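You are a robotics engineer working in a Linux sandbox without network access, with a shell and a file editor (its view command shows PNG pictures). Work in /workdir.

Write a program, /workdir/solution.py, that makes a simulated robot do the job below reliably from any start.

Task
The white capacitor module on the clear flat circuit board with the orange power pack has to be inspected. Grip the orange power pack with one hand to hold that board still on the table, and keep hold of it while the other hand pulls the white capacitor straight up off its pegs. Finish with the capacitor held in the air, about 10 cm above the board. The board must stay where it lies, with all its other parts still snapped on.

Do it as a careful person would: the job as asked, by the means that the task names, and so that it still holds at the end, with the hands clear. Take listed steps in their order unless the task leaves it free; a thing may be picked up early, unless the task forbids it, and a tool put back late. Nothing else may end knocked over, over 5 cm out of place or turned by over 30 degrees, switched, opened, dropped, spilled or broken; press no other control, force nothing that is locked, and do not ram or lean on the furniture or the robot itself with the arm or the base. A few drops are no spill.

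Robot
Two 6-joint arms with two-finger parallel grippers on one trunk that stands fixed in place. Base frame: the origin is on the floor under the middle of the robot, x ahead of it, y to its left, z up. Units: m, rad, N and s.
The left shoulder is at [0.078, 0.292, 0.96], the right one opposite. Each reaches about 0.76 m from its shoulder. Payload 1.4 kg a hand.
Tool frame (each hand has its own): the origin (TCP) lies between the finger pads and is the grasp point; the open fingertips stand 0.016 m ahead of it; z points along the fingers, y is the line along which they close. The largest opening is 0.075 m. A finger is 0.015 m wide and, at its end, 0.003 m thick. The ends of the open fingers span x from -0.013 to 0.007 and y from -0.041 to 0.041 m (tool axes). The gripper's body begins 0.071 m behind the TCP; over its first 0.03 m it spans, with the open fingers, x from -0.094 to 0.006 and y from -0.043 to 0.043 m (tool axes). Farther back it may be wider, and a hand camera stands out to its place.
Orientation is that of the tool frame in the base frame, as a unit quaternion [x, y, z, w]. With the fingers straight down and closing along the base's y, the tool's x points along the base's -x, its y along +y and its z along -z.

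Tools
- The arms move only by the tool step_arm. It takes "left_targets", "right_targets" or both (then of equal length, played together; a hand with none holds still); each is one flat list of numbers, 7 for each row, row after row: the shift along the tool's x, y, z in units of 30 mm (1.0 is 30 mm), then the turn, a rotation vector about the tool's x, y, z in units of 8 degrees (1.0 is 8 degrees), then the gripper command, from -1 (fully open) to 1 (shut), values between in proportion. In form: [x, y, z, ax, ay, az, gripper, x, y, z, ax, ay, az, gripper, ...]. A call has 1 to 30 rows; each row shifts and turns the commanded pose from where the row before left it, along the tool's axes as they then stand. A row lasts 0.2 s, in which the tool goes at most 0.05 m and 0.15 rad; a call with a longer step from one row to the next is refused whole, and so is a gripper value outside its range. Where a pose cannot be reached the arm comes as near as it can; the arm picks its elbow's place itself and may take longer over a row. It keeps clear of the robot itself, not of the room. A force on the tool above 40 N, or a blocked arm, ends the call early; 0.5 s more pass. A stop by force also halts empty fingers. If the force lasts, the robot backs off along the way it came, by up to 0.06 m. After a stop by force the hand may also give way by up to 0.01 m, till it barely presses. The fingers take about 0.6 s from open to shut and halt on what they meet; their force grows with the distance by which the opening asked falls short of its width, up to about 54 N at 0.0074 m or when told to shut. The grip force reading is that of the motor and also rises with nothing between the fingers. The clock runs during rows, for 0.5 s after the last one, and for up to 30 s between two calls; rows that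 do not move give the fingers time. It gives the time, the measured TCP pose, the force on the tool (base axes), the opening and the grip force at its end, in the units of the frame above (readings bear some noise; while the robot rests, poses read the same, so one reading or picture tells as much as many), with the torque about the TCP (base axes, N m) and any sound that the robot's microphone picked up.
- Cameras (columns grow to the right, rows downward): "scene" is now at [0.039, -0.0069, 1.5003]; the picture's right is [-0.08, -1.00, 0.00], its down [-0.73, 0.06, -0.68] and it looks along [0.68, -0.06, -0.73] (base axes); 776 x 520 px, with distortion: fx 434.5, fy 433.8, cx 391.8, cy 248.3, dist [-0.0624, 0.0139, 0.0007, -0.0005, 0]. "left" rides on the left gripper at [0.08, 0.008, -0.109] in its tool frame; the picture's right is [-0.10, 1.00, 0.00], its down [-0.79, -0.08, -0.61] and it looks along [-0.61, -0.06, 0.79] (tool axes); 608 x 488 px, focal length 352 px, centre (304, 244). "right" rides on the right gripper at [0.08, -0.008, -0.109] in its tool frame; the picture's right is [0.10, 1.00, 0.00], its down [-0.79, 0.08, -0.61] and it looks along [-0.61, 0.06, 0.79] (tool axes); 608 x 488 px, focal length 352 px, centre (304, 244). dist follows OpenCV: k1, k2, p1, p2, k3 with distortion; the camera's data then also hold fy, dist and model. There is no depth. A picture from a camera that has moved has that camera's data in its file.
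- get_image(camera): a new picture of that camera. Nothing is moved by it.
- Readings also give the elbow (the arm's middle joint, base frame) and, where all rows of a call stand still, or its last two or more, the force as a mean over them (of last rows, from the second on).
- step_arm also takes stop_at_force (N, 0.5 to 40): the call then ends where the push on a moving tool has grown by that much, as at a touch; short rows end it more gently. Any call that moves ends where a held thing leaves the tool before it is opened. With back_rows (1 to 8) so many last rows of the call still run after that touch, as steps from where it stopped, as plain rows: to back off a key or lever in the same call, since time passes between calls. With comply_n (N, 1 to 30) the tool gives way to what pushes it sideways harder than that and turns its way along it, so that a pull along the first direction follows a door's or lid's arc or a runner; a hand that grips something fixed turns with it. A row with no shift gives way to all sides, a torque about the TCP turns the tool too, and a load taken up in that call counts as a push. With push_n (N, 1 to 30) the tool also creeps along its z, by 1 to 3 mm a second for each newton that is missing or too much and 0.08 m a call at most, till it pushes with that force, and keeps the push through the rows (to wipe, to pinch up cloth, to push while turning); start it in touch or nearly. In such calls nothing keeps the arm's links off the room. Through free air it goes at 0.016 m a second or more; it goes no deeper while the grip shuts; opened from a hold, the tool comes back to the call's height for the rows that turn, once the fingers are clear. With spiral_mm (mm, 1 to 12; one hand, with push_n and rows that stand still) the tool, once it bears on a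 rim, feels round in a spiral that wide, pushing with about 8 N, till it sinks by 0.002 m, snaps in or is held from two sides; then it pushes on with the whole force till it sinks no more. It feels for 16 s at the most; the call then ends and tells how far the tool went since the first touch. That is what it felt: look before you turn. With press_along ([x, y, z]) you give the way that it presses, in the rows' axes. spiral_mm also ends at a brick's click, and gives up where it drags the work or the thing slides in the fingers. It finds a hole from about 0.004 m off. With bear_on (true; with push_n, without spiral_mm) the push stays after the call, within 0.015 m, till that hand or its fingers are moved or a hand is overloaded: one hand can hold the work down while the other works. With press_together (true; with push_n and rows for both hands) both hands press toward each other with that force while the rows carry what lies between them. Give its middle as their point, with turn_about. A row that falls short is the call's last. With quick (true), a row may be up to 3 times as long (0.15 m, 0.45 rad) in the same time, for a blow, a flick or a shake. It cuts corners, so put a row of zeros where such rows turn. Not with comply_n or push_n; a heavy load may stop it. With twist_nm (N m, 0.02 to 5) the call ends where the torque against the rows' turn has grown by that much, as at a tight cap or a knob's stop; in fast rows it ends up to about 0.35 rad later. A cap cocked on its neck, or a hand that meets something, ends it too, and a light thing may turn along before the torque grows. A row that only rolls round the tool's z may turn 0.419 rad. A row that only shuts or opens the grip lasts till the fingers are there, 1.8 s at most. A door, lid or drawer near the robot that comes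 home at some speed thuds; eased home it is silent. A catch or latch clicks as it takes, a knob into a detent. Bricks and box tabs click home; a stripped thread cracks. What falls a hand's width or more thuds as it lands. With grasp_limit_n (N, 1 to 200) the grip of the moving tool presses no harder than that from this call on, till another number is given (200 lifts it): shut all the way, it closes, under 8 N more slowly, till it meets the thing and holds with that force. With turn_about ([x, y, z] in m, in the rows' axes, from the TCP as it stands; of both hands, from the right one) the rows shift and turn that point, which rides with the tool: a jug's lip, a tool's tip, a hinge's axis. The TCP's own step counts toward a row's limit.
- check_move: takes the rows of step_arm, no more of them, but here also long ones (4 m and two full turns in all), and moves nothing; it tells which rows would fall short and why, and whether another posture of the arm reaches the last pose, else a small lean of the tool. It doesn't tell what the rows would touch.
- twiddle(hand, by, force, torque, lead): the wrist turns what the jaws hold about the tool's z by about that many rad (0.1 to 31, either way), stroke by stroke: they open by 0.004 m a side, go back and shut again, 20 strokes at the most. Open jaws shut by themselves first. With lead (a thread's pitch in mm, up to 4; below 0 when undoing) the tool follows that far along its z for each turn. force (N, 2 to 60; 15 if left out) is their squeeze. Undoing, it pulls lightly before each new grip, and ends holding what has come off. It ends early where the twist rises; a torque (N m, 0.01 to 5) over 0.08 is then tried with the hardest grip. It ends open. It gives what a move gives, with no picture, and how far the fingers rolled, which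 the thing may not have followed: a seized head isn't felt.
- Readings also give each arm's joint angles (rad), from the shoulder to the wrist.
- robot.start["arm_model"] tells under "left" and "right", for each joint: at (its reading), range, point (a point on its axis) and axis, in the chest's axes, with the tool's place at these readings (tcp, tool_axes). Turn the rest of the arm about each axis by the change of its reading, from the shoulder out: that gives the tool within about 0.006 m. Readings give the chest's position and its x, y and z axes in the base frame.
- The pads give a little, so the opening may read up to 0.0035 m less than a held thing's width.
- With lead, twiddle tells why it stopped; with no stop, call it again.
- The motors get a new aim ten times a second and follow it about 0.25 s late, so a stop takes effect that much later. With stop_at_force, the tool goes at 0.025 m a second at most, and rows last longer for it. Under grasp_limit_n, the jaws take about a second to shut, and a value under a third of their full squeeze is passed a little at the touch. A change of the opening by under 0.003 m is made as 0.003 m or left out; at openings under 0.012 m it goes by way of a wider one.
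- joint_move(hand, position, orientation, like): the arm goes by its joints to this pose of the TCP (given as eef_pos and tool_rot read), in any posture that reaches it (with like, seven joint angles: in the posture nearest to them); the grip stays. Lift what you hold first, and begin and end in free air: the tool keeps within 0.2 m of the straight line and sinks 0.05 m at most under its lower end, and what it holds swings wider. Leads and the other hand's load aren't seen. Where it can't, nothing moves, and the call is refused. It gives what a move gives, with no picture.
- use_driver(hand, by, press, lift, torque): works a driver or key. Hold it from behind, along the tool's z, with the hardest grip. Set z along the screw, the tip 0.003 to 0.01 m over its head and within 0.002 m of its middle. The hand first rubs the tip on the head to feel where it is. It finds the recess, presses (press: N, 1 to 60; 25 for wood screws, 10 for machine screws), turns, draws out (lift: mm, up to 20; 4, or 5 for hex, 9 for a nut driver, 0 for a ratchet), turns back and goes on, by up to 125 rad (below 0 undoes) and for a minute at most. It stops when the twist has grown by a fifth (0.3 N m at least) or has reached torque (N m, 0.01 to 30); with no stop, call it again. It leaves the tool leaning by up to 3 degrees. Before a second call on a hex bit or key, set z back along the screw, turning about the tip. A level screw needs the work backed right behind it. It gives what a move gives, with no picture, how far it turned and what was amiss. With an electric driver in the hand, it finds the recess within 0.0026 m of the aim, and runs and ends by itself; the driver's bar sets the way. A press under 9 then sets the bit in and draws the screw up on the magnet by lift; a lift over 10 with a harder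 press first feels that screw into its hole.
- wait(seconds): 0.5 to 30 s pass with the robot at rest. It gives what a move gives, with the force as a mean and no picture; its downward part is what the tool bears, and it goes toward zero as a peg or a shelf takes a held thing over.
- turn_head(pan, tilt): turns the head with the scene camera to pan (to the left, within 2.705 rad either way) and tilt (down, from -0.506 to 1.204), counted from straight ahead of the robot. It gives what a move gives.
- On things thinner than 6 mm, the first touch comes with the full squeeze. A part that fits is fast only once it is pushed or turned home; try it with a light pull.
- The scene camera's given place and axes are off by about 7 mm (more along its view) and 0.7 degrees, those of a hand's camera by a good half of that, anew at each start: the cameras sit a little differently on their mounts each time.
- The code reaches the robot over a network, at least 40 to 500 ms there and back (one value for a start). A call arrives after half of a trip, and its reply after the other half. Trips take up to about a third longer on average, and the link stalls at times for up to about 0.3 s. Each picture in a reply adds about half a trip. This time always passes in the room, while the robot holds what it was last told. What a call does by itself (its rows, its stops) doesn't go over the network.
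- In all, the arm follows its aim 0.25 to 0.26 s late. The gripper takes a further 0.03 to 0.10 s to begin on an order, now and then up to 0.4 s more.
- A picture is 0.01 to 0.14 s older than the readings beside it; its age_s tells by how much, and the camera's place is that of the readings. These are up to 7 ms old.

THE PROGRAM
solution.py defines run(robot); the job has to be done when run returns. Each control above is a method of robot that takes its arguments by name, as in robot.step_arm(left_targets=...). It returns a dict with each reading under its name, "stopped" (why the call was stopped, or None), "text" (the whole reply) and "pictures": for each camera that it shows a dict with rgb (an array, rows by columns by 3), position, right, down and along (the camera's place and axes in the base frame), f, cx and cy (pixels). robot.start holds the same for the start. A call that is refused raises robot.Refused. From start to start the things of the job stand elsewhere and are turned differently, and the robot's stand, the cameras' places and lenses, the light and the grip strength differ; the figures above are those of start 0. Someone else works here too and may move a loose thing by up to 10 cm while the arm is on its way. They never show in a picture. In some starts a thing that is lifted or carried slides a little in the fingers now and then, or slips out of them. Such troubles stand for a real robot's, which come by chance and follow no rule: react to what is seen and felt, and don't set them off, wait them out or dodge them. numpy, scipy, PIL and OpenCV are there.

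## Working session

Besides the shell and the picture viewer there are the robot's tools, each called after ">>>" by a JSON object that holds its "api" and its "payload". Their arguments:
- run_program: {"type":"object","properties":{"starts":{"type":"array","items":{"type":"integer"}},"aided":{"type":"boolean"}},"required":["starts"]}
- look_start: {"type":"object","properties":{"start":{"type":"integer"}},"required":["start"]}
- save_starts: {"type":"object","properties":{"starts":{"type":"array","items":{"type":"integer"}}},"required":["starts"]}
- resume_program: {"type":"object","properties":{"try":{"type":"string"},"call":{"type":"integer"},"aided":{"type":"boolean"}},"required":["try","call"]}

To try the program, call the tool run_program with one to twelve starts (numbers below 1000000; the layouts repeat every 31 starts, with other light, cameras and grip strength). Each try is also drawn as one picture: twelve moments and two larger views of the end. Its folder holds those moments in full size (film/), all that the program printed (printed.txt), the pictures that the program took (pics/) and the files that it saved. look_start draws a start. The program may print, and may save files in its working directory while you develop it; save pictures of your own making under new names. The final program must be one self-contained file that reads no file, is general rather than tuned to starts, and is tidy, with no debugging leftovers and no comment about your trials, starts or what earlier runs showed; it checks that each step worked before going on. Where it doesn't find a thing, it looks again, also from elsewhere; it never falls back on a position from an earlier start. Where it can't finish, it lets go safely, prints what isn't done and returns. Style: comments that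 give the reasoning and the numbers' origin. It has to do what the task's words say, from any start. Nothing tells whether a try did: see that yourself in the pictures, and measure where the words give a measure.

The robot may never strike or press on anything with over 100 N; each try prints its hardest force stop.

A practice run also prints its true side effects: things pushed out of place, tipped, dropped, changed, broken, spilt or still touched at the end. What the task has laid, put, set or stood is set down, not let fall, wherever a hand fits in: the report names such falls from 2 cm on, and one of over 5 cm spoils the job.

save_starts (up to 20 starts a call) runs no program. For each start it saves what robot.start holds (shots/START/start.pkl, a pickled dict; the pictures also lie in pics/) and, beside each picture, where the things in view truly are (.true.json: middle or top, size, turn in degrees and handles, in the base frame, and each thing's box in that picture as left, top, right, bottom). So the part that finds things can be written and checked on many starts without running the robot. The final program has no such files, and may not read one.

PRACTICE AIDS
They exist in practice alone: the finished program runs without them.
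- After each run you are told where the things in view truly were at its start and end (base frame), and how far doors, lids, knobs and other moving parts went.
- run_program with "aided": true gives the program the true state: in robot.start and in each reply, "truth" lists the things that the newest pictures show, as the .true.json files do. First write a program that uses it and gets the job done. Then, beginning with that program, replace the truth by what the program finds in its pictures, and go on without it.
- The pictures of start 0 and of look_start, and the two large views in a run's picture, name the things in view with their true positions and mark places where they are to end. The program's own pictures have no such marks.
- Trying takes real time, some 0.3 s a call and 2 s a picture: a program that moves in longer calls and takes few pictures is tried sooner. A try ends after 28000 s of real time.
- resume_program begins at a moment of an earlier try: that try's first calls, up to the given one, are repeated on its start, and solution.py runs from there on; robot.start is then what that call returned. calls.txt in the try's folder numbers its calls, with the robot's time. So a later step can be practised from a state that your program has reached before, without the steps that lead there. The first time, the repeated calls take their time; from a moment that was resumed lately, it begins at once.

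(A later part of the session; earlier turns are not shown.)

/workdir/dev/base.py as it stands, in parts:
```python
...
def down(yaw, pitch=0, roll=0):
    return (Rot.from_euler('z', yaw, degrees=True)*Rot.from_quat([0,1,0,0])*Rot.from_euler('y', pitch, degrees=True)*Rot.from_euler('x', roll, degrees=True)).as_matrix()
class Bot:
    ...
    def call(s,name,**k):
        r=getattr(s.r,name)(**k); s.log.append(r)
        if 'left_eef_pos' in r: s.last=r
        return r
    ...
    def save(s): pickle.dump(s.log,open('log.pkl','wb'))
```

>>> {"api": "run_program", "payload": {"starts": [0], "aided": true}}

```text
start 0: the program ran to its end; ended at 31 s after 21 calls; force stops 0; side effects: none; picture: runs/003_start0/film.png
truly, at the start (base frame, m): power pack middle [0.508, -0.066, 0.816], turned 20.0 degrees; capacitor module middle [0.506, 0.142, 0.81], turned 20.0 degrees; tapped resistor middle [0.509, 0.054, 0.81], turned 20.0 degrees; upper medium link middle [0.552, 0.099, 0.817], turned 20.0 degrees; short link middle [0.556, 0.13, 0.81], turned 20.0 degrees; short link middle [0.523, 0.014, 0.817], turned 20.0 degrees; short link middle [0.548, 0.068, 0.81], turned 20.0 degrees; circuit board middle [0.54, 0.05, 0.804], turned 20.0 degrees; jack plug middle [0.491, -0.05, 0.835], turned 20.0 degrees; lower medium link middle [0.528, 0.001, 0.81], turned 20.0 degrees; lead middle [0.488, -0.085, 0.843]; tapped resistor middle [0.588, 0.082, 0.81], turned 20.0 degrees; short link middle [0.524, -0.03, 0.81], turned 20.0 degrees; short link middle [0.602, 0.043, 0.817], turned 20.0 degrees; tapped resistor middle [0.59, -0.006, 0.81], turned 20.0 degrees; short link middle [0.595, -0.019, 0.817], turned 20.0 degrees
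truly, at the end (base frame, m): power pack middle [0.508, -0.066, 0.816], turned 20.0 degrees; capacitor module middle [0.506, 0.142, 0.81], turned 20.0 degrees; lead middle [0.488, -0.085, 0.843]; jack plug middle [0.491, -0.05, 0.835], turned 20.0 degrees; main switch middle [0.554, -0.079, 0.824], slid to 0.0 (shut 0.0, open 0.006); slide switch module middle [0.557, -0.078, 0.817], turned 20.0 degrees; short link middle [0.524, -0.03, 0.81], turned 20.0 degrees; lower medium link middle [0.528, 0.001, 0.81], turned 20.0 degrees; short link middle [0.523, 0.014, 0.817], turned 20.0 degrees; short link middle [0.595, -0.019, 0.817], turned 20.0 degrees; tapped resistor middle [0.59, -0.006, 0.81], turned 20.0 degrees; fuse module middle [0.609, -0.059, 0.81], turned 20.0 degrees; tapped resistor middle [0.509, 0.054, 0.81], turned 20.0 degrees; short link middle [0.631, -0.036, 0.817], turned 20.0 degrees; circuit board middle [0.54, 0.05, 0.804], turned 20.0 degrees; resistor module middle [0.617, 0.003, 0.81], turned 20.0 degrees
truly, parts that move: main switch slides from 0 (shut) to 6 (open) mm: 0 at the start, 0 to 0 on the way, 0 at the end
mean force', 'left_moment', 'left_finger_gap', 'left_gripper_force', 'left_joint angles', 'left_elbow', 'right_eef_pos', 'right_tool_rot', 'right_force', 'right_mean force', 'right_moment', 'right_finger_gap', 'right_gripper_force', 'right_joint angles', 'right_elbow', "left joints allow a turn about the tool's z of", 'chest position', 'chest axes', 'head pan, tilt', 'truth', 'pictures'])
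2 left cmd [0.466 0.142 0.95 ] err mm [-1.8 -1.2  3.8] rot [-0.4155  0.2296 -0.4136] F [-8.6, 2.9, -2.6] gap 0.0749 0.1 q [0.374, 0.595, 0.0, 1.136, 1.211, 1.735, 0.7] None [] t 3.2
3 left cmd [0.466 0.142 0.95 ] err mm [-1.7 -1.3  3.9] rot [-0.3957  0.1177 -0.4161] F [-5.2, 2.0, -1.9] gap 0.0749 0.0 q [0.374, 0.595, 0.0, 1.136, 1.211, 1.735, 0.7] None [] t 4.2
4 left cmd [0.466 0.142 0.95 ] err mm [-1.7 -1.3  3.9] rot [-0.3957  0.1177 -0.4161] F [-5.2, 1.5, -1.7] gap 0.0749 0.1 q [0.374, 0.595, 0.0, 1.136, 1.211, 1.735, 0.7] None [] t 5.3
taken dict_keys(['stopped', 'text', 'taken', 'truth', 'pictures'])
6 left cmd [0.506 0.142 0.88 ] err mm [-4.4  0.2  1.2] rot [0.026  0.6534 0.1156] F [-5.5, 1.5, 0.0] gap 0.0749 0.0 q [0.344, 0.777, 0.0, 1.124, 1.049, 1.735, 0.679] None [] t 7.4
8 left cmd [0.506 0.142 0.85 ] err mm [ 1.4 -1.5  6.6] rot [-0.1639 -0.3181  0.1822] F [0.1, 0.5, 1.3] gap 0.0749 0.1 q [0.342, 0.801, 0.0, 1.18, 0.951, 1.735, 0.679] None [] t 9.2
10 left cmd [0.406 0.242 0.98 ] err mm [ 2.9 -1.5 -1.8] rot [0.2047 0.2083 0.2516] F [2.9, -0.6, -0.4] gap 0.0749 0.1 q [0.171, 0.251, 0.0, 1.532, 1.134, 1.705, 0.51] None [] t 12.1
11 right cmd [ 0.468 -0.066  0.966] err mm [-1.6 -2.4  2.2] rot [0.3215 0.1135 0.3755] F [-6.2, -4.4, -3.0] gap 0.0749 0.2 q [0.517, 0.768, 0.0, 0.794, 1.319, 1.607, 0.157] None [] t 15.9
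13 right cmd [ 0.508 -0.066  0.906] err mm [-2.3 -1.2  2.6] rot [-0.2012  0.1519 -0.1628] F [-11.6, -6.5, -2.8] gap 0.0749 0.1 q [0.482, 0.951, 0.0, 0.703, 1.23, 1.607, 0.131] None [] t 18.1
15 right cmd [ 0.508 -0.066  0.906] err mm [-2.5  0.2 -6. ] rot [-3.2188 -7.0499 42.1155] F [2.5, 0.9, -0.2] gap 0.0749 0.0 q [0.436, 1.136, 0.0, 0.386, 1.504, 1.634, 0.918] None [] t 21.3
18 right cmd [ 0.458 -0.066  0.916] err mm [ 10.9 -35.6 -11.2] rot [-3.2102 -6.5526 41.2049] F [8.6, 3.4, 0.9] gap 0.0749 0.1 q [0.476, 0.571, 0.0, 1.386, 0.862, 1.491, -0.595] None [] t 26.1
19 right cmd [ 0.508 -0.066  0.906] err mm [-3.  -1.   2.5] rot [-2.9079 -7.8279 40.548 ] F [-8.0, -6.3, -1.2] gap 0.0749 0.1 q [0.586, 0.749, 0.0, 1.112, 1.164, 1.649, -2.047] None [] t 29.7
```

```bash
cd /workdir; R=runs/003_start0; ls $R $R/pics; cat $R/calls.txt | cut -c1-200; head -40 $R/printed.txt | cut -c1-400; python3 -c "
import pickle
L=pickle.load(open('$R/log.pkl','rb'))
for i in (15,19): print(L[i]['text']);print()
"
```

```text
runs/003_start0:
calls.txt
film
film.png
log.pkl
pics
printed.txt
solution.py

runs/003_start0/pics:
000_left.json
000_left.png
000_right.json
000_right.png
000_scene.json
000_scene.png
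006_left.json
006_left.png
008_left.json
008_left.png
010_left.json
010_left.png
014_right.json
014_right.png
017_right.json
017_right.png
019_right.json
019_right.png
020_scene.json
020_scene.png
024_right.json
024_right.png
025_scene.json
025_scene.png
1 0.9 s step_arm
2 3.2 s step_arm
3 4.2 s step_arm
4 5.3 s step_arm
5 5.7 s get_image
6 7.4 s step_arm
7 7.8 s get_image
8 9.2 s step_arm
9 9.6 s get_image
10 12.1 s step_arm
11 15.9 s step_arm
12 16.3 s get_image
13 18.1 s step_arm
14 18.5 s get_image
15 21.3 s step_arm
16 21.6 s get_image
17 22.2 s get_image
18 26.1 s step_arm
19 29.7 s step_arm
20 30.2 s get_image
21 30.8 s get_image
1 left cmd [0.2795 0.1842 1.0313] err mm [0.1 0.  0. ] rot [0. 0. 0.] F [-0.1, 0.0, -0.6] gap 0.0749 0.1 q [0.417, 0.072, 0.0, 1.545, 1.518, 1.576, 0.415] None [] t 0.9
clock: 0.9
left_eef_pos: [0.2796, 0.1842, 1.0313]
left_tool_rot: [0.001, 1.0, 0.001, 0.004]
left_force: [-0.1, 0.0, -0.6]
left_mean force: [0.17, 0.08, -0.01]
left_moment: [0.03, -0.02, 0.01]
left_finger_gap: 0.0749
left_gripper_force: 0.1
left_joint angles: [0.417, 0.072, 0.0, 1.545, 1.518, 1.576, 0.415]
left_elbow: [0.0961, 0.2839, 1.223]
right_eef_pos: [0.274, -0.4456, 0.9815]
right_tool_rot: [0.002, 1.0, -0.005, 0.001]
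right_force: [0.3, -0.3, 0.3]
right_mean force: [0.27, -0.02, -0.29]
right_moment: [0.02, -0.03, 0.01]
right_finger_gap: 0.0749
right_gripper_force: 0.0
right_joint angles: [-0.51, 0.086, 0.0, 1.73, 1.319, 1.58, -0.504]
right_elbow: [0.097, -0.3211, 1.2229]
left joints allow a turn about the tool's z of: [2.618, -1.571]
chest position: [-0.0001, -0.0001, 0.9602]
chest axes: [[1.0, 0.0, 0.0], [0.0, 1.0, 0.0], [0.0, 0.0, 1.0]]
head pan, tilt: [-0.08, 0.82]
dict_keys(['stopped', 'text', 'clock', 'left_eef_pos', 'left_tool_rot', 'left_force', 'left_mean force', 'left_moment', 'left_finger_gap', 'left_gripper_force', 'left_joint angles', 'left_elbow', 'right_eef_pos', 'right_tool_rot', 'right_force', 'right_mean force', 'right_moment', 'right_finger_gap', 'right_gripper_force', 'right_joint angles', 'right_elbow', "left joints allow a turn about the to
2 left cmd [0.466 0.142 0.95 ] err mm [-1.8 -1.2  3.8] rot [-0.4155  0.2296 -0.4136] F [-8.6, 2.9, -2.6] gap 0.0749 0.1 q [0.374, 0.595, 0.0, 1.136, 1.211, 1.735, 0.7] None [] t 3.2
3 left cmd [0.466 0.142 0.95 ] err mm [-1.7 -1.3  3.9] rot [-0.3957  0.1177 -0.4161] F [-5.2, 2.0, -1.9] gap 0.0749 0.0 q [0.374, 0.595, 0.0, 1.136, 1.211, 1.735, 0.7] None [] t 4.2
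4 left cmd [0.466 0.142 0.95 ] err mm [-1.7 -1.3  3.9] rot [-0.3957  0.1177 -0.4161] F [-5.2, 1.5, -1.7] gap 0.0749 0.1 q [0.374, 0.595, 0.0, 1.136, 1.211, 1.735, 0.7] None [] t 5.3
taken dict_keys(['stopped', 'text', 'taken', 'truth', 'pictures'])
6 left cmd [0.506 0.142 0.88 ] err mm [-4.4  0.2  1.2] rot [0.026  0.6534 0.1156] F [-5.5, 1.5, 0.0] gap 0.0749 0.0 q [0.344, 0.777, 0.0, 1.124, 1.049, 1.735, 0.679] None [] t 7.4
8 left cmd [0.506 0.142 0.85 ] err mm [ 1.4 -1.5  6.6] rot [-0.1639 -0.3181  0.1822] F [0.1, 0.5, 1.3] gap 0.0749 0.1 q [0.342, 0.801, 0.0, 1.18, 0.951, 1.735, 0.679] None [] t 9.2
10 left cmd [0.406 0.242 0.98 ] err mm [ 2.9 -1.5 -1.8] rot [0.2047 0.2083 0.2516] F [2.9, -0.6, -0.4] gap 0.0749 0.1 q [0.171, 0.251, 0.0, 1.532, 1.134, 1.705, 0.51] None [] t 12.1
11 right cmd [ 0.468 -0.066  0.966] err mm [-1.6 -2.4  2.2] rot [0.3215 0.1135 0.3755] F [-6.2, -4.4, -3.0] gap 0.0749 0.2 q [0.517, 0.768, 0.0, 0.794, 1.319, 1.607, 0.157] None [] t 15.9
13 right cmd [ 0.508 -0.066  0.906] err mm [-2.3 -1.2  2.6] rot [-0.2012  0.1519 -0.1628] F [-11.6, -6.5, -2.8] gap 0.0749 0.1 q [0.482, 0.951, 0.0, 0.703, 1.23, 1.607, 0.131] None [] t 18.1
15 right cmd [ 0.508 -0.066  0.906] err mm [-2.5  0.2 -6. ] rot [-3.2188 -7.0499 42.1155] F [2.5, 0.9, -0.2] gap 0.0749 0.0 q [0.436, 1.136, 0.0, 0.386, 1.504, 1.634, 0.918] None [] t 21.3
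18 right cmd [ 0.458 -0.066  0.916] err mm [ 10.9 -35.6 -11.2] rot [-3.2102 -6.5526 41.2049] F [8.6, 3.4, 0.9] gap 0.0749 0.1 q [0.476, 0.571, 0.0, 1.386, 0.862, 1.491, -0.595] None [] t 26.1
19 right cmd [ 0.508 -0.066  0.906] err mm [-3.  -1.   2.5] rot [-2.9079 -7.8279 40.548 ] F [-8.0, -6.3, -1.2] gap 0.0749 0.1 q [0.586, 0.749, 0.0, 1.112, 1.164, 1.649, -2.047] None [] t 29.7
clock: 21.3
left_eef_pos: [0.4087, 0.2409, 0.9781]
left_tool_rot: [-0.174, 0.976, 0.026, 0.126]
left_force: [2.9, -0.3, 1.5]
left_moment: [0.03, -0.07, 0.04]
left_finger_gap: 0.0749
left_gripper_force: 0.1
left_joint angles: [0.171, 0.251, 0.0, 1.534, 1.134, 1.705, 0.51]
left_elbow: [0.1441, 0.2852, 1.216]
right_eef_pos: [0.5055, -0.0658, 0.9]
right_tool_rot: [0.24, 0.969, 0.012, 0.065]
right_force: [2.5, 0.9, -0.2]
right_moment: [0.0, 0.02, 0.01]
right_finger_gap: 0.0749
right_gripper_force: 0.0
right_joint angles: [0.436, 1.136, 0.0, 0.386, 1.504, 1.634, 0.918]
right_elbow: [0.2951, -0.1909, 1.0711]
right hand out of reach, approached as far as the arm can: row 8 (row 8: joint 4 at its end (1 is at the shoulder); short by 0.002 m and 0.052 rad)
right joints allow a turn about the tool's z of: [1.047, 0.0]
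chest position: [-0.0001, -0.0001, 0.9602]
chest axes: [[1.0, 0.0, 0.0], [0.0, 1.0, 0.0], [0.0, 0.0, 1.0]]
head pan, tilt: [-0.08, 0.82]

clock: 29.7
left_eef_pos: [0.4083, 0.2411, 0.9779]
left_tool_rot: [-0.174, 0.976, 0.026, 0.126]
left_force: [2.4, -1.1, -0.9]
left_moment: [-0.01, 0.0, 0.01]
left_finger_gap: 0.0749
left_gripper_force: 0.2
left_joint angles: [0.171, 0.251, 0.0, 1.534, 1.134, 1.705, 0.51]
left_elbow: [0.1441, 0.2861, 1.216]
right_eef_pos: [0.505, -0.067, 0.9085]
right_tool_rot: [0.965, -0.253, 0.069, -0.018]
right_force: [-8.0, -6.3, -1.2]
right_moment: [0.12, 0.0, -0.1]
right_finger_gap: 0.0749
right_gripper_force: 0.1
right_joint angles: [0.586, 0.749, 0.0, 1.112, 1.164, 1.649, -2.047]
right_elbow: [0.2259, -0.1901, 1.153]
right joints allow a turn about the tool's z of: [1.222, 0.0]
chest position: [-0.0001, -0.0001, 0.9602]
chest axes: [[1.0, 0.0, 0.0], [0.0, 1.0, 0.0], [0.0, 0.0, 1.0]]
head pan, tilt: [-0.08, 0.82]
```

View /workdir/runs/003_start0/film.png

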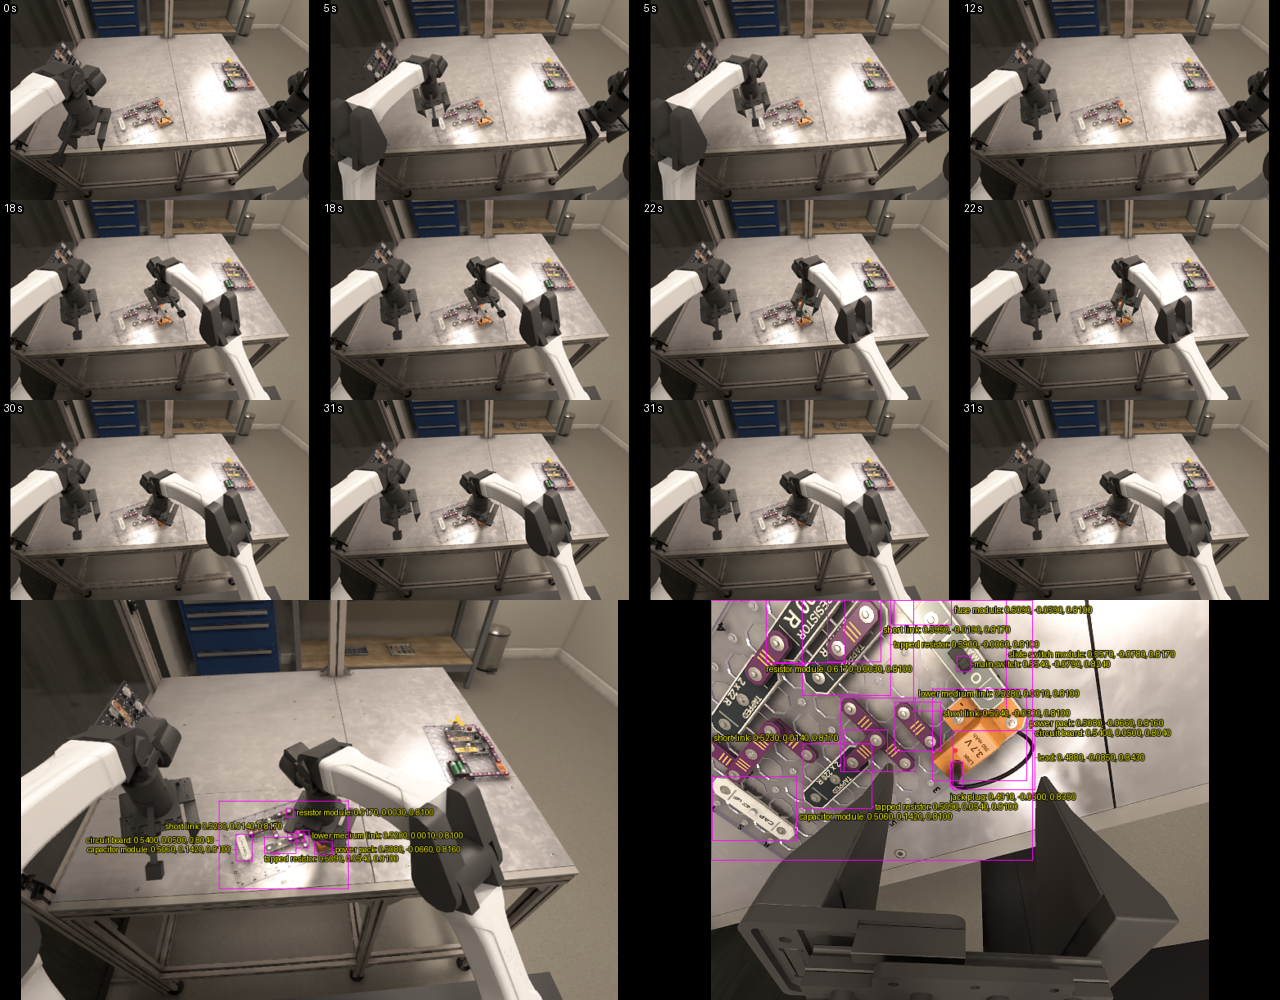

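```bash
cd /workdir; cat > dev/mont.py <<'E'
import sys,cv2,numpy as np
out,cols,scale=sys.argv[1],int(sys.argv[2]),float(sys.argv[3])
ims=[]
for f in sys.argv[4:]:
    im=cv2.imread(f); im=cv2.resize(im,(int(608*scale),int(488*scale)),interpolation=cv2.INTER_AREA if scale<1 else cv2.INTER_CUBIC)
    cv2.putText(im,f.replace('runs/','').replace('pics/','')[-34:],(3,14),0,0.45,(0,255,255),1); ims.append(im)
while len(ims)%cols: ims.append(ims[0]*0)
cv2.imwrite(out,np.vstack([np.hstack(ims[i:i+cols]) for i in range(0,len(ims),cols)]))
E
R=runs/003_start0/pics; python3 dev/mont.py m.png 3 1 $R/006_left.png $R/008_left.png $R/010_left.png $R/014_right.png $R/017_right.png $R/019_right.png
```

```text
(no output)
```

View /workdir/m.png

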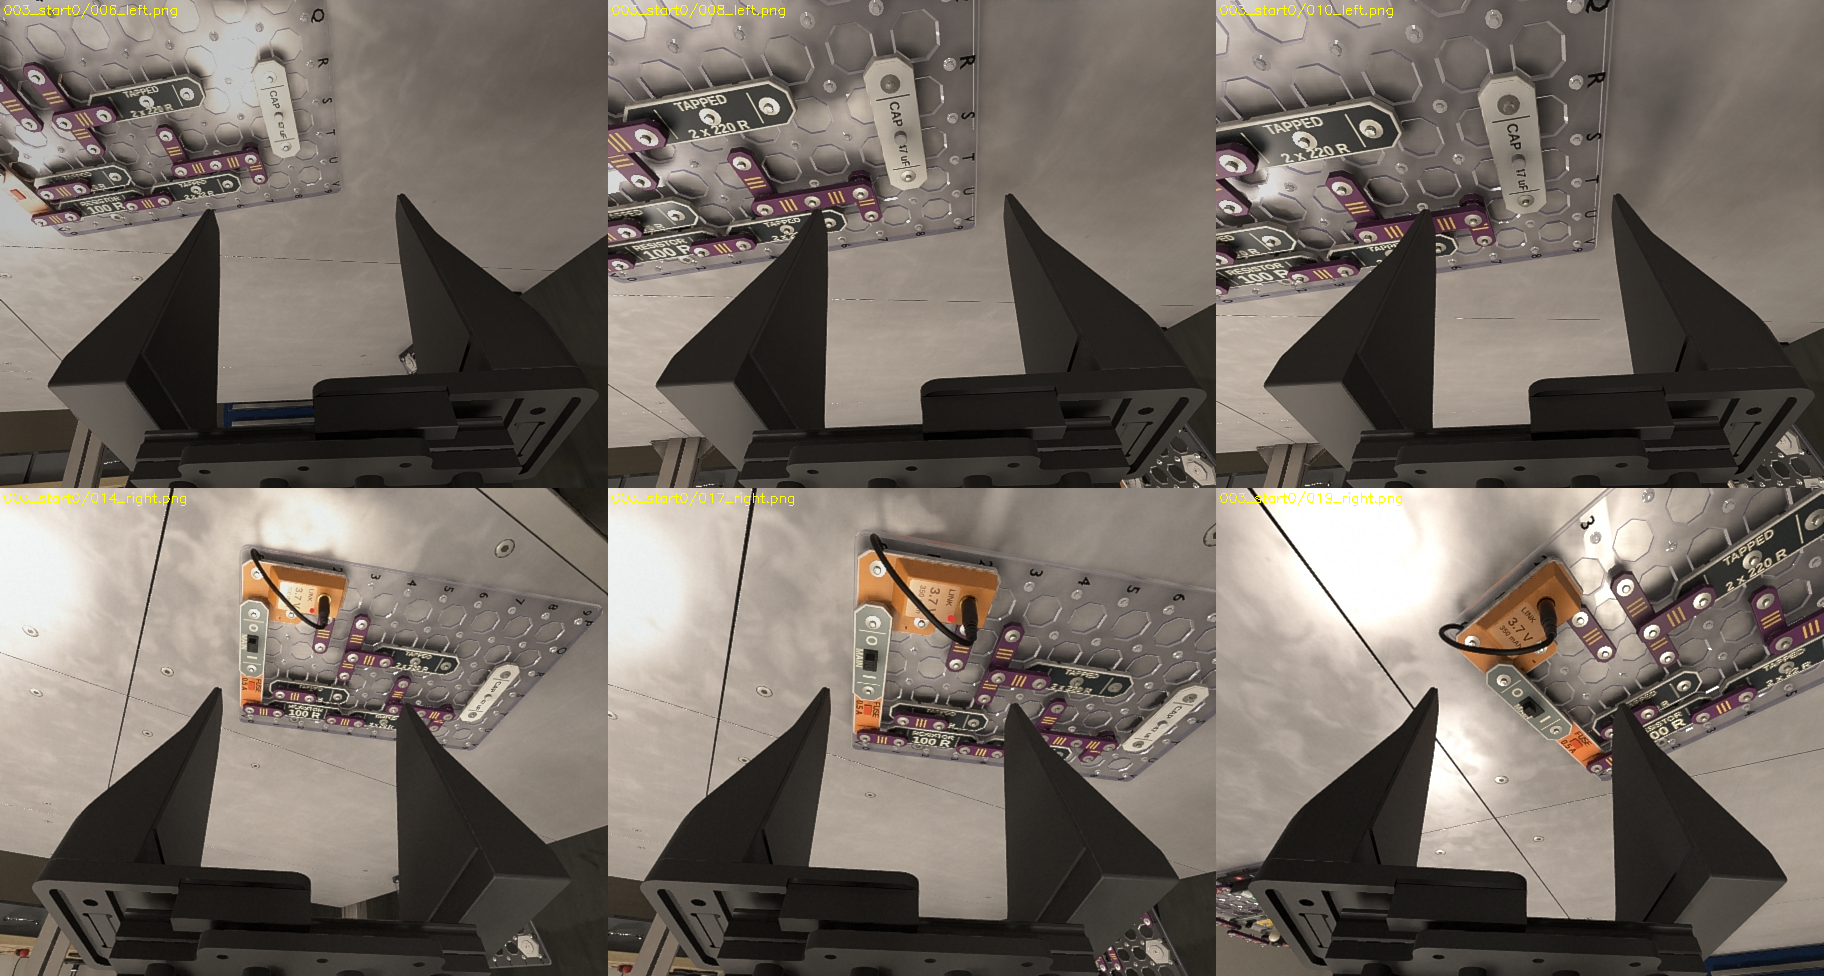

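```bash
cd /workdir; python3 -c "
import cv2,numpy as np
R='runs/003_start0/pics/'
a=cv2.imread(R+'017_right.png')[20:220,220:440]; b=cv2.imread(R+'019_right.png')[40:240,200:420]; c=cv2.imread(R+'024_right.png')[60:260,240:460]; d=cv2.imread(R+'010_left.png')[40:240,190:410]
f=lambda x:cv2.resize(x,None,fx=3.5,fy=3.5,interpolation=cv2.INTER_CUBIC)
cv2.imwrite('m.png',np.vstack([np.hstack([f(a),f(b)]),np.hstack([f(c),f(d)])]))"; python3 -c "
import pickle
L=pickle.load(open('/workdir/runs/003_start0/log.pkl','rb'))
seen={}
for r in L:
    for t in r.get('truth') or []:
        seen[(t['name'],tuple(t['centre']))]=t
import numpy as np
c,s=np.cos(np.radians(20)),np.sin(np.radians(20))
for k,t in seen.items():
    d=np.array(t['centre'])-[0.54,0.05,0.8]
    print(t['name'],np.round([c*d[0]+s*d[1],-s*d[0]+c*d[1],d[2]],4),{a:b for a,b in t.items() if a not in('name','box','centre')})
"
```

```text
power pack [-0.0697 -0.0981  0.016 ] {'size': [0.047, 0.077, 0.023], 'yaw': 20.0, 'tilt': 0, 'foot_top_z': [0.805, 0.827]}
capacitor module [-0.0005  0.0981  0.01  ] {'size': [0.078, 0.022, 0.011], 'yaw': 20.0, 'tilt': 0, 'foot_top_z': [0.805, 0.816]}
tapped resistor [-0.0278  0.0144  0.01  ] {'size': [0.022, 0.078, 0.01], 'yaw': 20.0, 'tilt': 0, 'foot_top_z': [0.805, 0.815]}
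upper medium link [0.028  0.0419 0.017 ] {'size': [0.013, 0.07, 0.01], 'yaw': 20.0, 'tilt': 0, 'foot_top_z': [0.812, 0.822]}
short link [0.0424 0.0697 0.01  ] {'size': [0.042, 0.013, 0.01], 'yaw': 20.0, 'tilt': 0, 'foot_top_z': [0.805, 0.815]}
short link [-0.0283 -0.028   0.017 ] {'size': [0.013, 0.042, 0.01], 'yaw': 20.0, 'tilt': 0, 'foot_top_z': [0.812, 0.822]}
short link [0.0137 0.0142 0.01  ] {'size': [0.042, 0.013, 0.01], 'yaw': 20.0, 'tilt': 0, 'foot_top_z': [0.805, 0.815]}
circuit board [0.    0.    0.004] {'size': [0.195, 0.279, 0.007], 'yaw': 20.0, 'tilt': 0, 'foot_top_z': [0.8, 0.807]}
jack plug [-0.0802 -0.0772  0.035 ] {'size': [0.008, 0.008, 0.038], 'yaw': 20.0, 'tilt': 0, 'foot_top_z': [0.816, 0.854]}
lower medium link [-0.028  -0.0419  0.01  ] {'size': [0.07, 0.013, 0.01], 'yaw': 20.0, 'tilt': 0, 'foot_top_z': [0.805, 0.815]}
lead [-0.095  -0.1091  0.043 ] {'corners': [[0.491, -0.05, 0.854], [0.491, -0.05, 0.854], [0.486, -0.106, 0.825], [0.496, -0.099, 0.809]], 'top_z': 0.863}
tapped resistor [0.056  0.0137 0.01  ] {'size': [0.022, 0.078, 0.01], 'yaw': 20.0, 'tilt': 0, 'foot_top_z': [0.805, 0.815]}
short link [-0.0424 -0.0697  0.01  ] {'size': [0.042, 0.013, 0.01], 'yaw': 20.0, 'tilt': 0, 'foot_top_z': [0.805, 0.815]}
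short link [ 0.0559 -0.0278  0.017 ] {'size': [0.013, 0.042, 0.01], 'yaw': 20.0, 'tilt': 0, 'foot_top_z': [0.812, 0.822]}
tapped resistor [ 0.0278 -0.0697  0.01  ] {'size': [0.022, 0.078, 0.01], 'yaw': 20.0, 'tilt': 0, 'foot_top_z': [0.805, 0.815]}
short link [ 0.0281 -0.0836  0.017 ] {'size': [0.013, 0.042, 0.01], 'yaw': 20.0, 'tilt': 0, 'foot_top_z': [0.812, 0.822]}
resistor module [ 0.0563 -0.0705  0.01  ] {'size': [0.022, 0.078, 0.01], 'yaw': 20.0, 'tilt': 0, 'foot_top_z': [0.805, 0.815]}
slide switch module [-0.0278 -0.1261  0.017 ] {'size': [0.078, 0.022, 0.01], 'yaw': 20.0, 'tilt': 0, 'foot_top_z': [0.812, 0.822]}
fuse module [ 0.0276 -0.126   0.01  ] {'size': [0.078, 0.022, 0.01], 'yaw': 20.0, 'tilt': 0, 'foot_top_z': [0.805, 0.815]}
short link [ 0.0561 -0.1119  0.017 ] {'size': [0.013, 0.042, 0.01], 'yaw': 20.0, 'tilt': 0, 'foot_top_z': [0.812, 0.822]}
main switch [-0.031 -0.126  0.024] {'moves': 'slides', 'axis': [0.94, 0.34, 0.0], 'now': 0.0, 'shut_open': [0.0, 0.006]}
```

View /workdir/m.png

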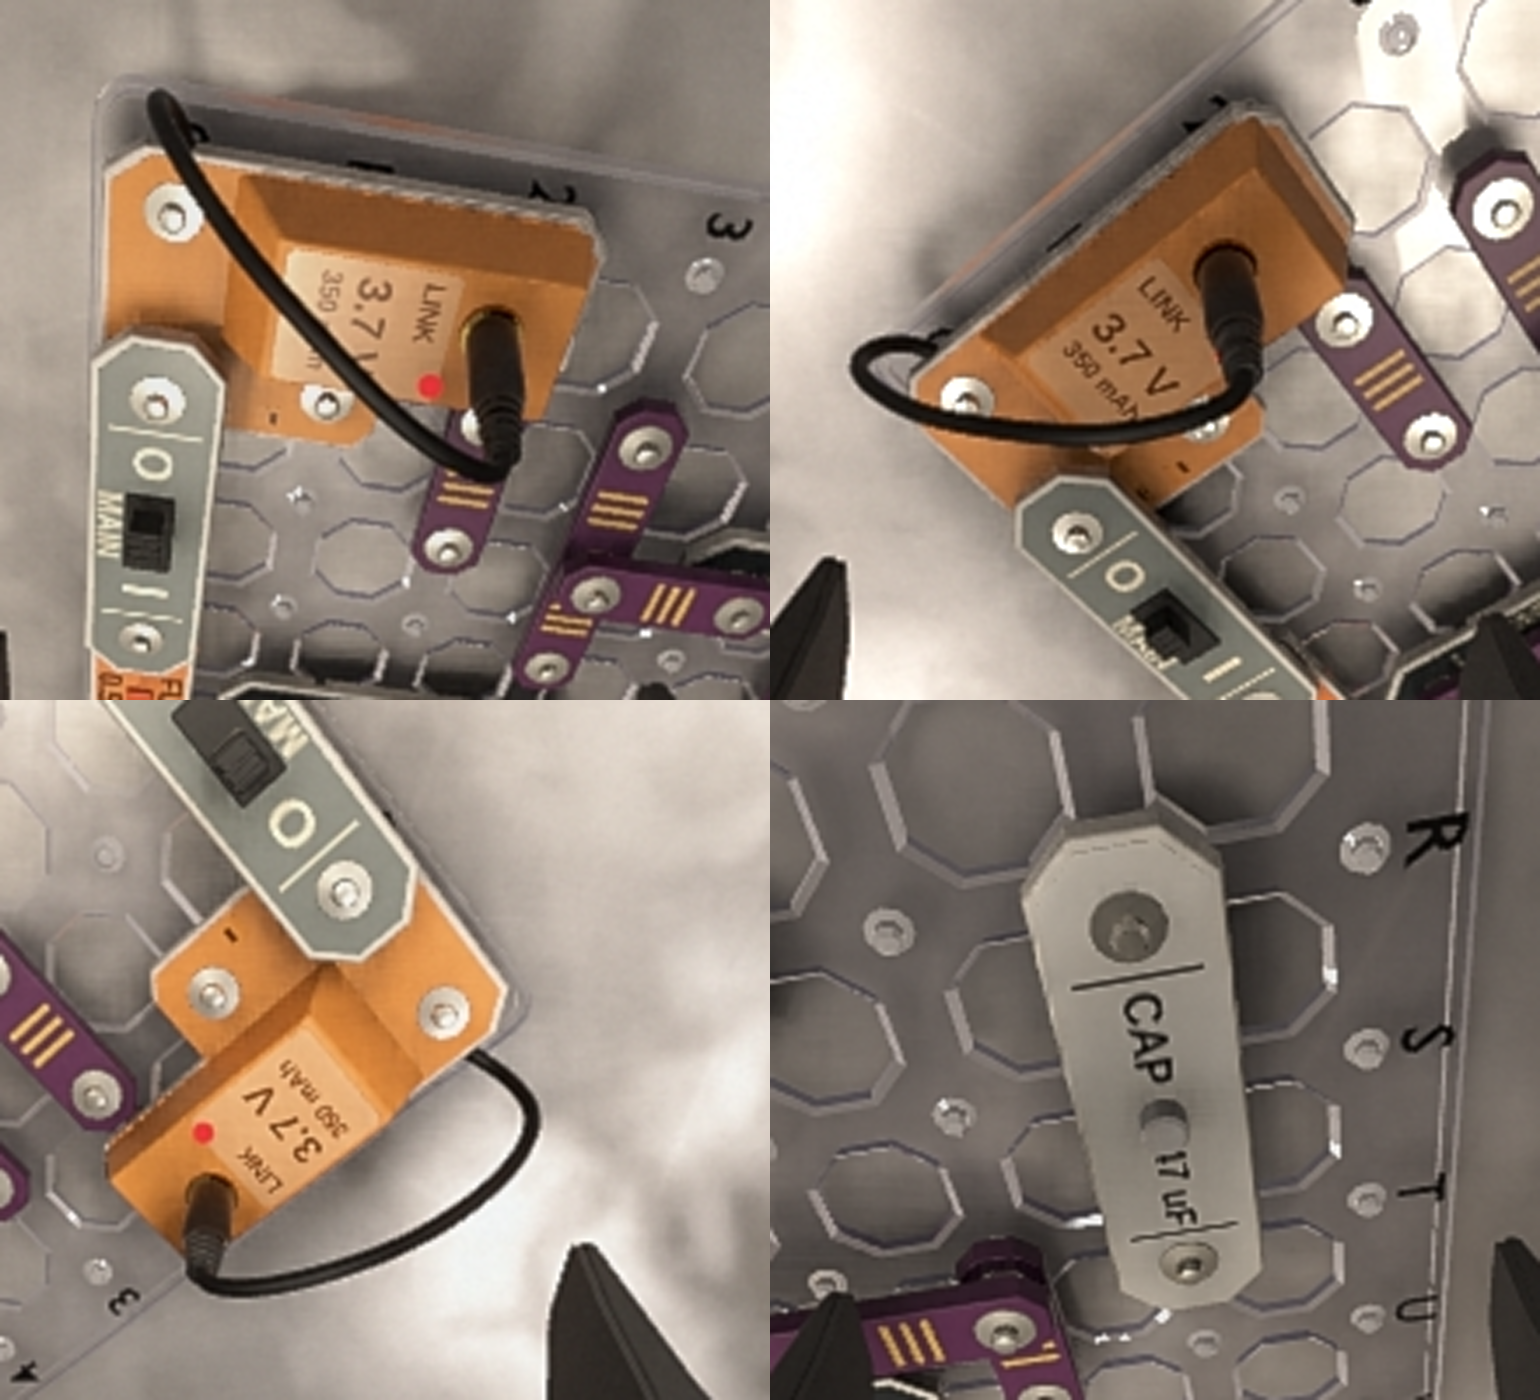

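```bash
cd /workdir; cat >> dev/base.py <<'E'
from scipy.optimize import least_squares
class Kin:
    def __init__(s,start,h):
        m=start['arm_model'][h]; s.use=[i for i,r in enumerate(m['range']) if r[1]>r[0]]
        A=np.array(start['chest axes']).T; o=np.array(start['chest position'])
        s.at=np.array(m['at'])[s.use]; s.lo,s.hi=np.array(m['range'])[s.use].T
        s.pt=np.array(m['point'])[s.use]@A.T+o; s.ax=np.array(m['axis'])[s.use]@A.T
        s.ax/=np.linalg.norm(s.ax,axis=1)[:,None]
        s.p=A@np.array(m['tcp'])+o; s.R=Rot.from_matrix(A@np.array(m['tool_axes']).T).as_matrix()
    def fk(s,q):
        p,R=s.p,s.R
        for i in range(len(q)-1,-1,-1):
            M=cv2.Rodrigues(s.ax[i]*(q[i]-s.at[i]))[0]; p=M@(p-s.pt[i])+s.pt[i]; R=M@R
        return p,R
    def ik(s,p,R,q0=None,m=0.0):
        def f(q):
            a,B=s.fk(q); return np.r_[a-p,0.2*cv2.Rodrigues(B@R.T)[0].ravel()]
        r=least_squares(f,np.clip(s.at if q0 is None else q0,s.lo+m+1e-6,s.hi-m-1e-6),bounds=(s.lo+m,s.hi-m),xtol=1e-5)
        return r.x,np.linalg.norm(r.fun)
E
cat > dev/reach.py <<'E'
exec(open('dev/base.py').read())
st=pickle.load(open('shots/0/start.pkl','rb'))
K={h:Kin(st,h) for h in('left','right')}
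L=pickle.load(open('runs/003_start0/log.pkl','rb'))
for i in (8,13,19):
  for h in K:
    p,R=K[h].fk(np.array(L[i][h+'_joint angles'])[K[h].use]); print(h,(p-L[i][h+'_eef_pos'])*1e3,np.degrees(Rot.from_matrix(R@Rot.from_quat(L[i][h+'_tool_rot']).as_matrix().T).as_rotvec()))
Rz=Rot.from_euler('z',20,degrees=True).as_matrix()
for B in [(0.54,0),(0.54,0.05),(0.54,0.1),(0.59,0.05),(0.59,0.1),(0.64,0.15),(0.68,0.1)]:
    o=np.r_[B,0.8]; print(B)
    for name,h,loc,fn in [('cap','left',[0,0.098,0.022],lambda l:down(20,-l)),('cap up','left',[0,0.098,0.125],lambda l:down(20,-l)),
        ('packB','right',[-0.079,-0.088,0.028],lambda l:down(20,-l)),('packB up','right',[-0.079,-0.088,0.09],lambda l:down(20,-l)),
        ('packA-70','right',[-0.079,-0.088,0.028],lambda l:down(-70,0,l)),('packA110','right',[-0.079,-0.088,0.028],lambda l:down(110,0,-l)),('packA110p','right',[-0.079,-0.088,0.028],lambda l:down(110,15,-l))]:
        for l in range(0,60,2):
            q,e=K[h].ik(o+Rz@loc,fn(l),m=0.1)
            if e<1e-3: print('   ',name,l,q);break
        else: print('   ',name,'none')
E
python3 dev/reach.py
```

```text
left [0.0592 0.0332 0.1962] [-0.0952  0.0059  0.0742]
right [-0.0874 -0.2094  0.061 ] [-0.0716  0.0432 -0.1117]
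left [-0.3157 -0.0827  0.1181] [-0.0132 -0.0761  0.0642]
right [0.0815 0.0759 0.78  ] [ 0.0858 -0.0859 -0.0018]
left [ 0.1843 -0.3827  0.3181] [-0.0132 -0.0761  0.0642]
right [-0.3621 -0.289  -0.3835] [-0.0458  0.1423 -0.0185]
(0.54, 0)
    cap 0 [0.3763 1.2824 0.4212 1.4359 1.5707 0.7255]
    cap up 14 [0.4321 0.9576 0.6222 1.3864 1.7419 0.766 ]
    packB 0 [0.4064 1.2213 0.5195 1.4008 1.5707 0.0574]
    packB up 6 [0.4084 1.0164 0.6577 1.3629 1.5769 0.0591]
    packA-70 0 [0.319  0.9106 1.1152 1.1157 1.5707 1.5408]
    packA110 0 [ 0.5033  0.9377  1.0649  1.1389  1.5708 -1.4165]
    packA110p 0 [ 0.5874  1.0229  0.9739  1.2079  1.825  -1.3243]
(0.54, 0.05)
    cap 0 [0.2847 1.1113 0.7588 1.2713 1.5708 0.6337]
    cap up 8 [0.3132 0.9466 0.6457 1.4359 1.6563 0.6574]
    packB 4 [0.4944 1.317  0.3175 1.4359 1.5808 0.1451]
    packB up 10 [0.4995 1.0711 0.5498 1.348  1.5968 0.1483]
    packA-70 0 [0.4155 1.0054 0.938  1.1981 1.5707 1.6373]
    packA110 0 [ 0.5899  1.0942  0.7684  1.279   1.5708 -1.3299]
    packA110p none
(0.54, 0.1)
    cap 0 [0.1879 1.0325 0.9105 1.1985 1.5708 0.537 ]
    cap up 6 [0.2067 0.8997 0.7343 1.4183 1.6259 0.5532]
    packB 10 [0.5812 1.352  0.2403 1.3758 1.6107 0.2288]
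    packB up 16 [0.5891 1.0824 0.5322 1.2553 1.6363 0.2312]
    packA-70 0 [0.5044 1.169  0.6226 1.3499 1.5707 1.7262]
    packA110 none
    packA110p none
(0.59, 0.05)
    cap 10 [0.2912 1.2596 0.4493 1.2921 1.6747 0.6329]
    cap up 20 [0.3264 1.036  0.482  1.3466 1.7863 0.6453]
    packB 16 [0.46   1.2067 0.5371 1.1202 1.6013 0.1068]
    packB up 20 [0.4626 1.0898 0.5273 1.1774 1.6095 0.1068]
    packA-70 none
    packA110 none
    packA110p none
(0.59, 0.1)
    cap 6 [0.1873 1.2953 0.3815 1.3745 1.6242 0.534 ]
    cap up 16 [0.2176 1.0295 0.4889 1.3857 1.7193 0.5489]
    packB 20 [0.5439 1.3589 0.2402 1.1963 1.637  0.1833]
    packB up 24 [0.5481 1.241  0.2403 1.2457 1.6512 0.1822]
    packA-70 none
    packA110 none
    packA110p none
(0.64, 0.15)
    cap 18 [0.1132 1.2288 0.5181 1.1115 1.709  0.4425]
    cap up 26 [0.1336 1.0392 0.5    1.1945 1.7756 0.4401]
    packB 38 [0.5914 1.2688 0.5167 0.7071 1.719  0.1924]
    packB up 40 [0.5937 1.2907 0.2409 0.9247 1.727  0.1888]
    packA-70 none
    packA110 none
    packA110p none
(0.68, 0.1)
    cap 30 [0.2227 1.3053 0.4056 0.9785 1.8447 0.5084]
    cap up 38 [0.2455 1.1002 0.4484 1.0184 1.9228 0.4895]
    packB 40 [0.482  1.2791 0.5142 0.6545 1.656  0.1021]
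    packB up 42 [0.4832 1.3004 0.24   0.8718 1.6604 0.1   ]
    packA-70 none
    packA110 none
    packA110p none
```

```bash
cd /workdir; cat dev/base.py > solution.py; cat >> solution.py <<'E'
def run(robot):
    b=Bot(robot); K={h:Kin(robot.start,h) for h in('left','right')}
    T={t['name']:t for t in robot.start['truth']}
    o=np.array(T['circuit board']['centre']);o[2]=0.8
    Rz=Rot.from_euler('z',20,degrees=True).as_matrix()
    W=lambda *a:o+Rz@np.array(a)
    def go(h,p,R,cam=None):
        q,e=K[h].ik(p,R,m=0.03)
        if e>1e-3: print('unreachable',h,p,e); return
        b.go(**{h:(p,R)},step=0.04)
        b.call('get_image',camera=cam or h)
    try:
        go('left',W(-0.1,0.2,0.16),down(20,-15))
        go('right',W(-0.14,-0.088,0.1),down(20,-20))
        go('right',W(-0.14,-0.088,0.04),down(20,-20))
        go('right',W(-0.14,-0.088,0.04),down(20,-45))
        go('right',W(-0.079,-0.088,0.09),down(20,-20))
        go('right',W(-0.079,-0.088,0.1),down(-20,-20))
        go('right',W(-0.079,-0.17,0.045),down(-40,-10))
        go('right',W(-0.079,-0.17,0.045),down(-70,0))
        go('right',W(-0.079,-0.19,0.045),down(20,-10))
        go('right',W(-0.079,-0.19,0.045),down(80,-10))
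        go('right',W(-0.079,-0.17,0.045),down(110,-20))
        go('right',W(-0.079,-0.19,0.1),down(20,-10))
        go('right',np.array([0.36,-0.1,1.0]),down(0,0),'scene')
        go('left',np.array([0.36,0.15,1.0]),down(0,0))
        go('left',np.array([0.36,0.13,1.06]),down(-90,-25))
        go('left',np.array([0.36,0.07,1.06]),down(-90,-40))
        b.call('get_image',camera='scene')
        b.grip['right']=0.0; b.go(right=b.cmd['right'],hold=3); b.call('get_image',camera='left');b.call('get_image',camera='right')
        b.grip['right']=1.0; b.go(right=b.cmd['right'],hold=3); b.call('get_image',camera='left');b.call('get_image',camera='right')
    finally: b.save()
E
```

```text
(no output)
```

>>> {"api": "run_program", "payload": {"starts": [4], "aided": true}}

```text
start 4: the program ran to its end; ended at 34 s after 37 calls; force stops 0; side effects: none; picture: runs/004_start4/film.png
truly, at the start (base frame, m): power pack middle [0.508, -0.116, 0.816], turned 20.0 degrees; capacitor module middle [0.506, 0.092, 0.81], turned 20.0 degrees; tapped resistor middle [0.509, 0.004, 0.81], turned 20.0 degrees; short link middle [0.556, 0.08, 0.81], turned 20.0 degrees; upper medium link middle [0.552, 0.049, 0.817], turned 20.0 degrees; short link middle [0.548, 0.018, 0.81], turned 20.0 degrees; short link middle [0.523, -0.036, 0.817], turned 20.0 degrees; circuit board middle [0.54, 0.0, 0.804], turned 20.0 degrees; jack plug middle [0.491, -0.1, 0.835], turned 20.0 degrees; lower medium link middle [0.528, -0.049, 0.81], turned 20.0 degrees; tapped resistor middle [0.588, 0.032, 0.81], turned 20.0 degrees; short link middle [0.524, -0.08, 0.81], turned 20.0 degrees; lead middle [0.488, -0.135, 0.843]; short link middle [0.602, -0.007, 0.817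], turned 20.0 degrees; tapped resistor middle [0.59, -0.056, 0.81], turned 20.0 degrees; short link middle [0.595, -0.069, 0.817], turned 20.0 degrees
truly, at the end (base frame, m): power pack middle [0.508, -0.116, 0.816], turned 20.0 degrees; capacitor module middle [0.506, 0.092, 0.81], turned 20.0 degrees; lead middle [0.488, -0.135, 0.843]; main switch middle [0.554, -0.129, 0.824], slid to 0.0 (shut 0.0, open 0.006); slide switch module middle [0.557, -0.128, 0.817], turned 20.0 degrees; jack plug middle [0.491, -0.1, 0.835], turned 20.0 degrees; short link middle [0.524, -0.08, 0.81], turned 20.0 degrees; fuse module middle [0.609, -0.109, 0.81], turned 20.0 degrees; short link middle [0.595, -0.069, 0.817], turned 20.0 degrees; short link middle [0.631, -0.086, 0.817], turned 20.0 degrees; lower medium link middle [0.528, -0.049, 0.81], turned 20.0 degrees; tapped resistor middle [0.59, -0.056, 0.81], turned 20.0 degrees; short link middle [0.523, -0.036, 0.817], turned 20.0 degrees; resistor module middle [0.617, -0.047, 0.81], turned 20.0 degrees; short link middle [0.602, -0.007, 0.817], turned 20.0 degrees; circuit board middle [0.54, 0.0, 0.804], turned 20.0 degrees
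truly, parts that move: main switch slides from 0 (shut) to 6 (open) mm: 0 at the start, 0 to 0 on the way, 0 at the end
] F [-11.3, -4.7, -1.9] gap 0.075 0.1 q [0.421, 0.654, 0.0, 1.3, 0.826, 1.6, 0.061] None [] t 8.1
11 right cmd [ 0.4959 -0.1097  0.9   ] err mm [ 0.0379 -0.8875  3.9   ] rot [ 0.3836 -0.407   0.2069] F [-0.5, -1.8, -0.6] gap 0.075 0.0 q [0.433, 0.707, 0.0, 1.162, 1.011, 1.813, 0.749] None [] t 10.0
13 right cmd [ 0.5239 -0.1868  0.845 ] err mm [ 0.5923 -0.9327  4.8   ] rot [-0.4215 -0.7104  0.1929] F [-12.0, -2.7, -1.7] gap 0.075 0.0 q [0.216, 0.894, 0.0, 1.037, 1.091, 1.717, 0.902] None [] t 11.5
15 right cmd [ 0.5239 -0.1868  0.845 ] err mm [0.5923 0.8673 3.9   ] rot [-0.3004 -0.6287  0.5227] F [-6.9, -0.6, -1.1] gap 0.075 0.0 q [0.152, 0.932, 0.0, 0.99, 1.21, 1.576, 1.367] None [] t 13.1
17 right cmd [ 0.5307 -0.2056  0.845 ] err mm [-2.0481 -1.9388 -4.9   ] rot [-0.4419  0.7333 -0.6179] F [7.1, 1.3, -0.2] gap 0.075 0.0 q [0.201, 0.937, 0.0, 1.002, 1.044, 1.552, -0.136] None [] t 16.6
19 right cmd [ 0.5307 -0.2056  0.845 ] err mm [ 1.1519 -2.4388 -2.6   ] rot [-0.4522  0.2318 -0.5673] F [-0.9, 0.7, -1.0] gap 0.075 0.1 q [0.223, 0.932, 0.0, 0.998, 1.147, 1.419, -1.159] None [] t 19.1
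21 right cmd [ 0.5239 -0.1868  0.845 ] err mm [-1.2077  1.8673  2.5   ] rot [-0.5968 -0.3359  0.0535] F [-8.8, -1.2, -0.9] gap 0.075 0.1 q [0.215, 0.923, 0.0, 0.991, 1.272, 1.237, -1.714] None [] t 20.8
23 right cmd [ 0.5307 -0.2056  0.9   ] err mm [0.7519 2.2612 5.    ] rot [ 0.4166 -0.6523  0.3772] F [-3.4, -1.2, 0.1] gap 0.075 0.1 q [0.204, 0.915, 0.0, 0.784, 1.258, 1.539, -0.148] None [] t 24.2
unreachable right [ 0.36 -0.1   1.  ] 0.003247232612511344
25 left cmd [0.36 0.15 1.  ] err mm [ 1.4 -0.5  0.9] rot [ 0.     -1.0313  0.2292] F [-5.8, 2.6, -3.4] gap 0.075 0.0 q [0.414, 0.403, 0.0, 1.251, 1.47, 1.578, 0.417] None [] t 25.7
27 left cmd [0.36 0.13 1.06] err mm [ 2.  -1.5 -3.4] rot [0.3292 0.0175 0.0791] F [-5.4, 1.3, -6.0] gap 0.075 0.0 q [0.44, 0.232, 0.0, 1.25, 1.466, 1.183, -1.091] None [] t 29.2
29 left cmd [0.36 0.07 1.06] err mm [ 1.7  2.6 -3.8] rot [0.5943 0.1315 0.1245] F [5.9, 0.2, 2.5] gap 0.075 0.1 q [0.476, 0.188, 0.0, 1.374, 1.22, 0.972, -0.979] None [] t 30.5
32 right cmd [ 0.5307 -0.2056  0.9   ] err mm [0.8519 1.9612 4.9   ] rot [ 0.3042 -0.6721  0.3673] F [-6.6, -0.3, -1.3] gap 0.0379 0.0 q [0.204, 0.916, 0.0, 0.782, 1.258, 1.541, -0.147] None [] t 32.3
35 right cmd [ 0.5307 -0.2056  0.9   ] err mm [0.8519 1.9612 4.9   ] rot [ 0.3141 -0.6705  0.255 ] F [-7.0, -1.6, -2.5] gap 0.0 38.6 q [0.204, 0.916, 0.0, 0.782, 1.258, 1.541, -0.147] None [] t 34.0
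```

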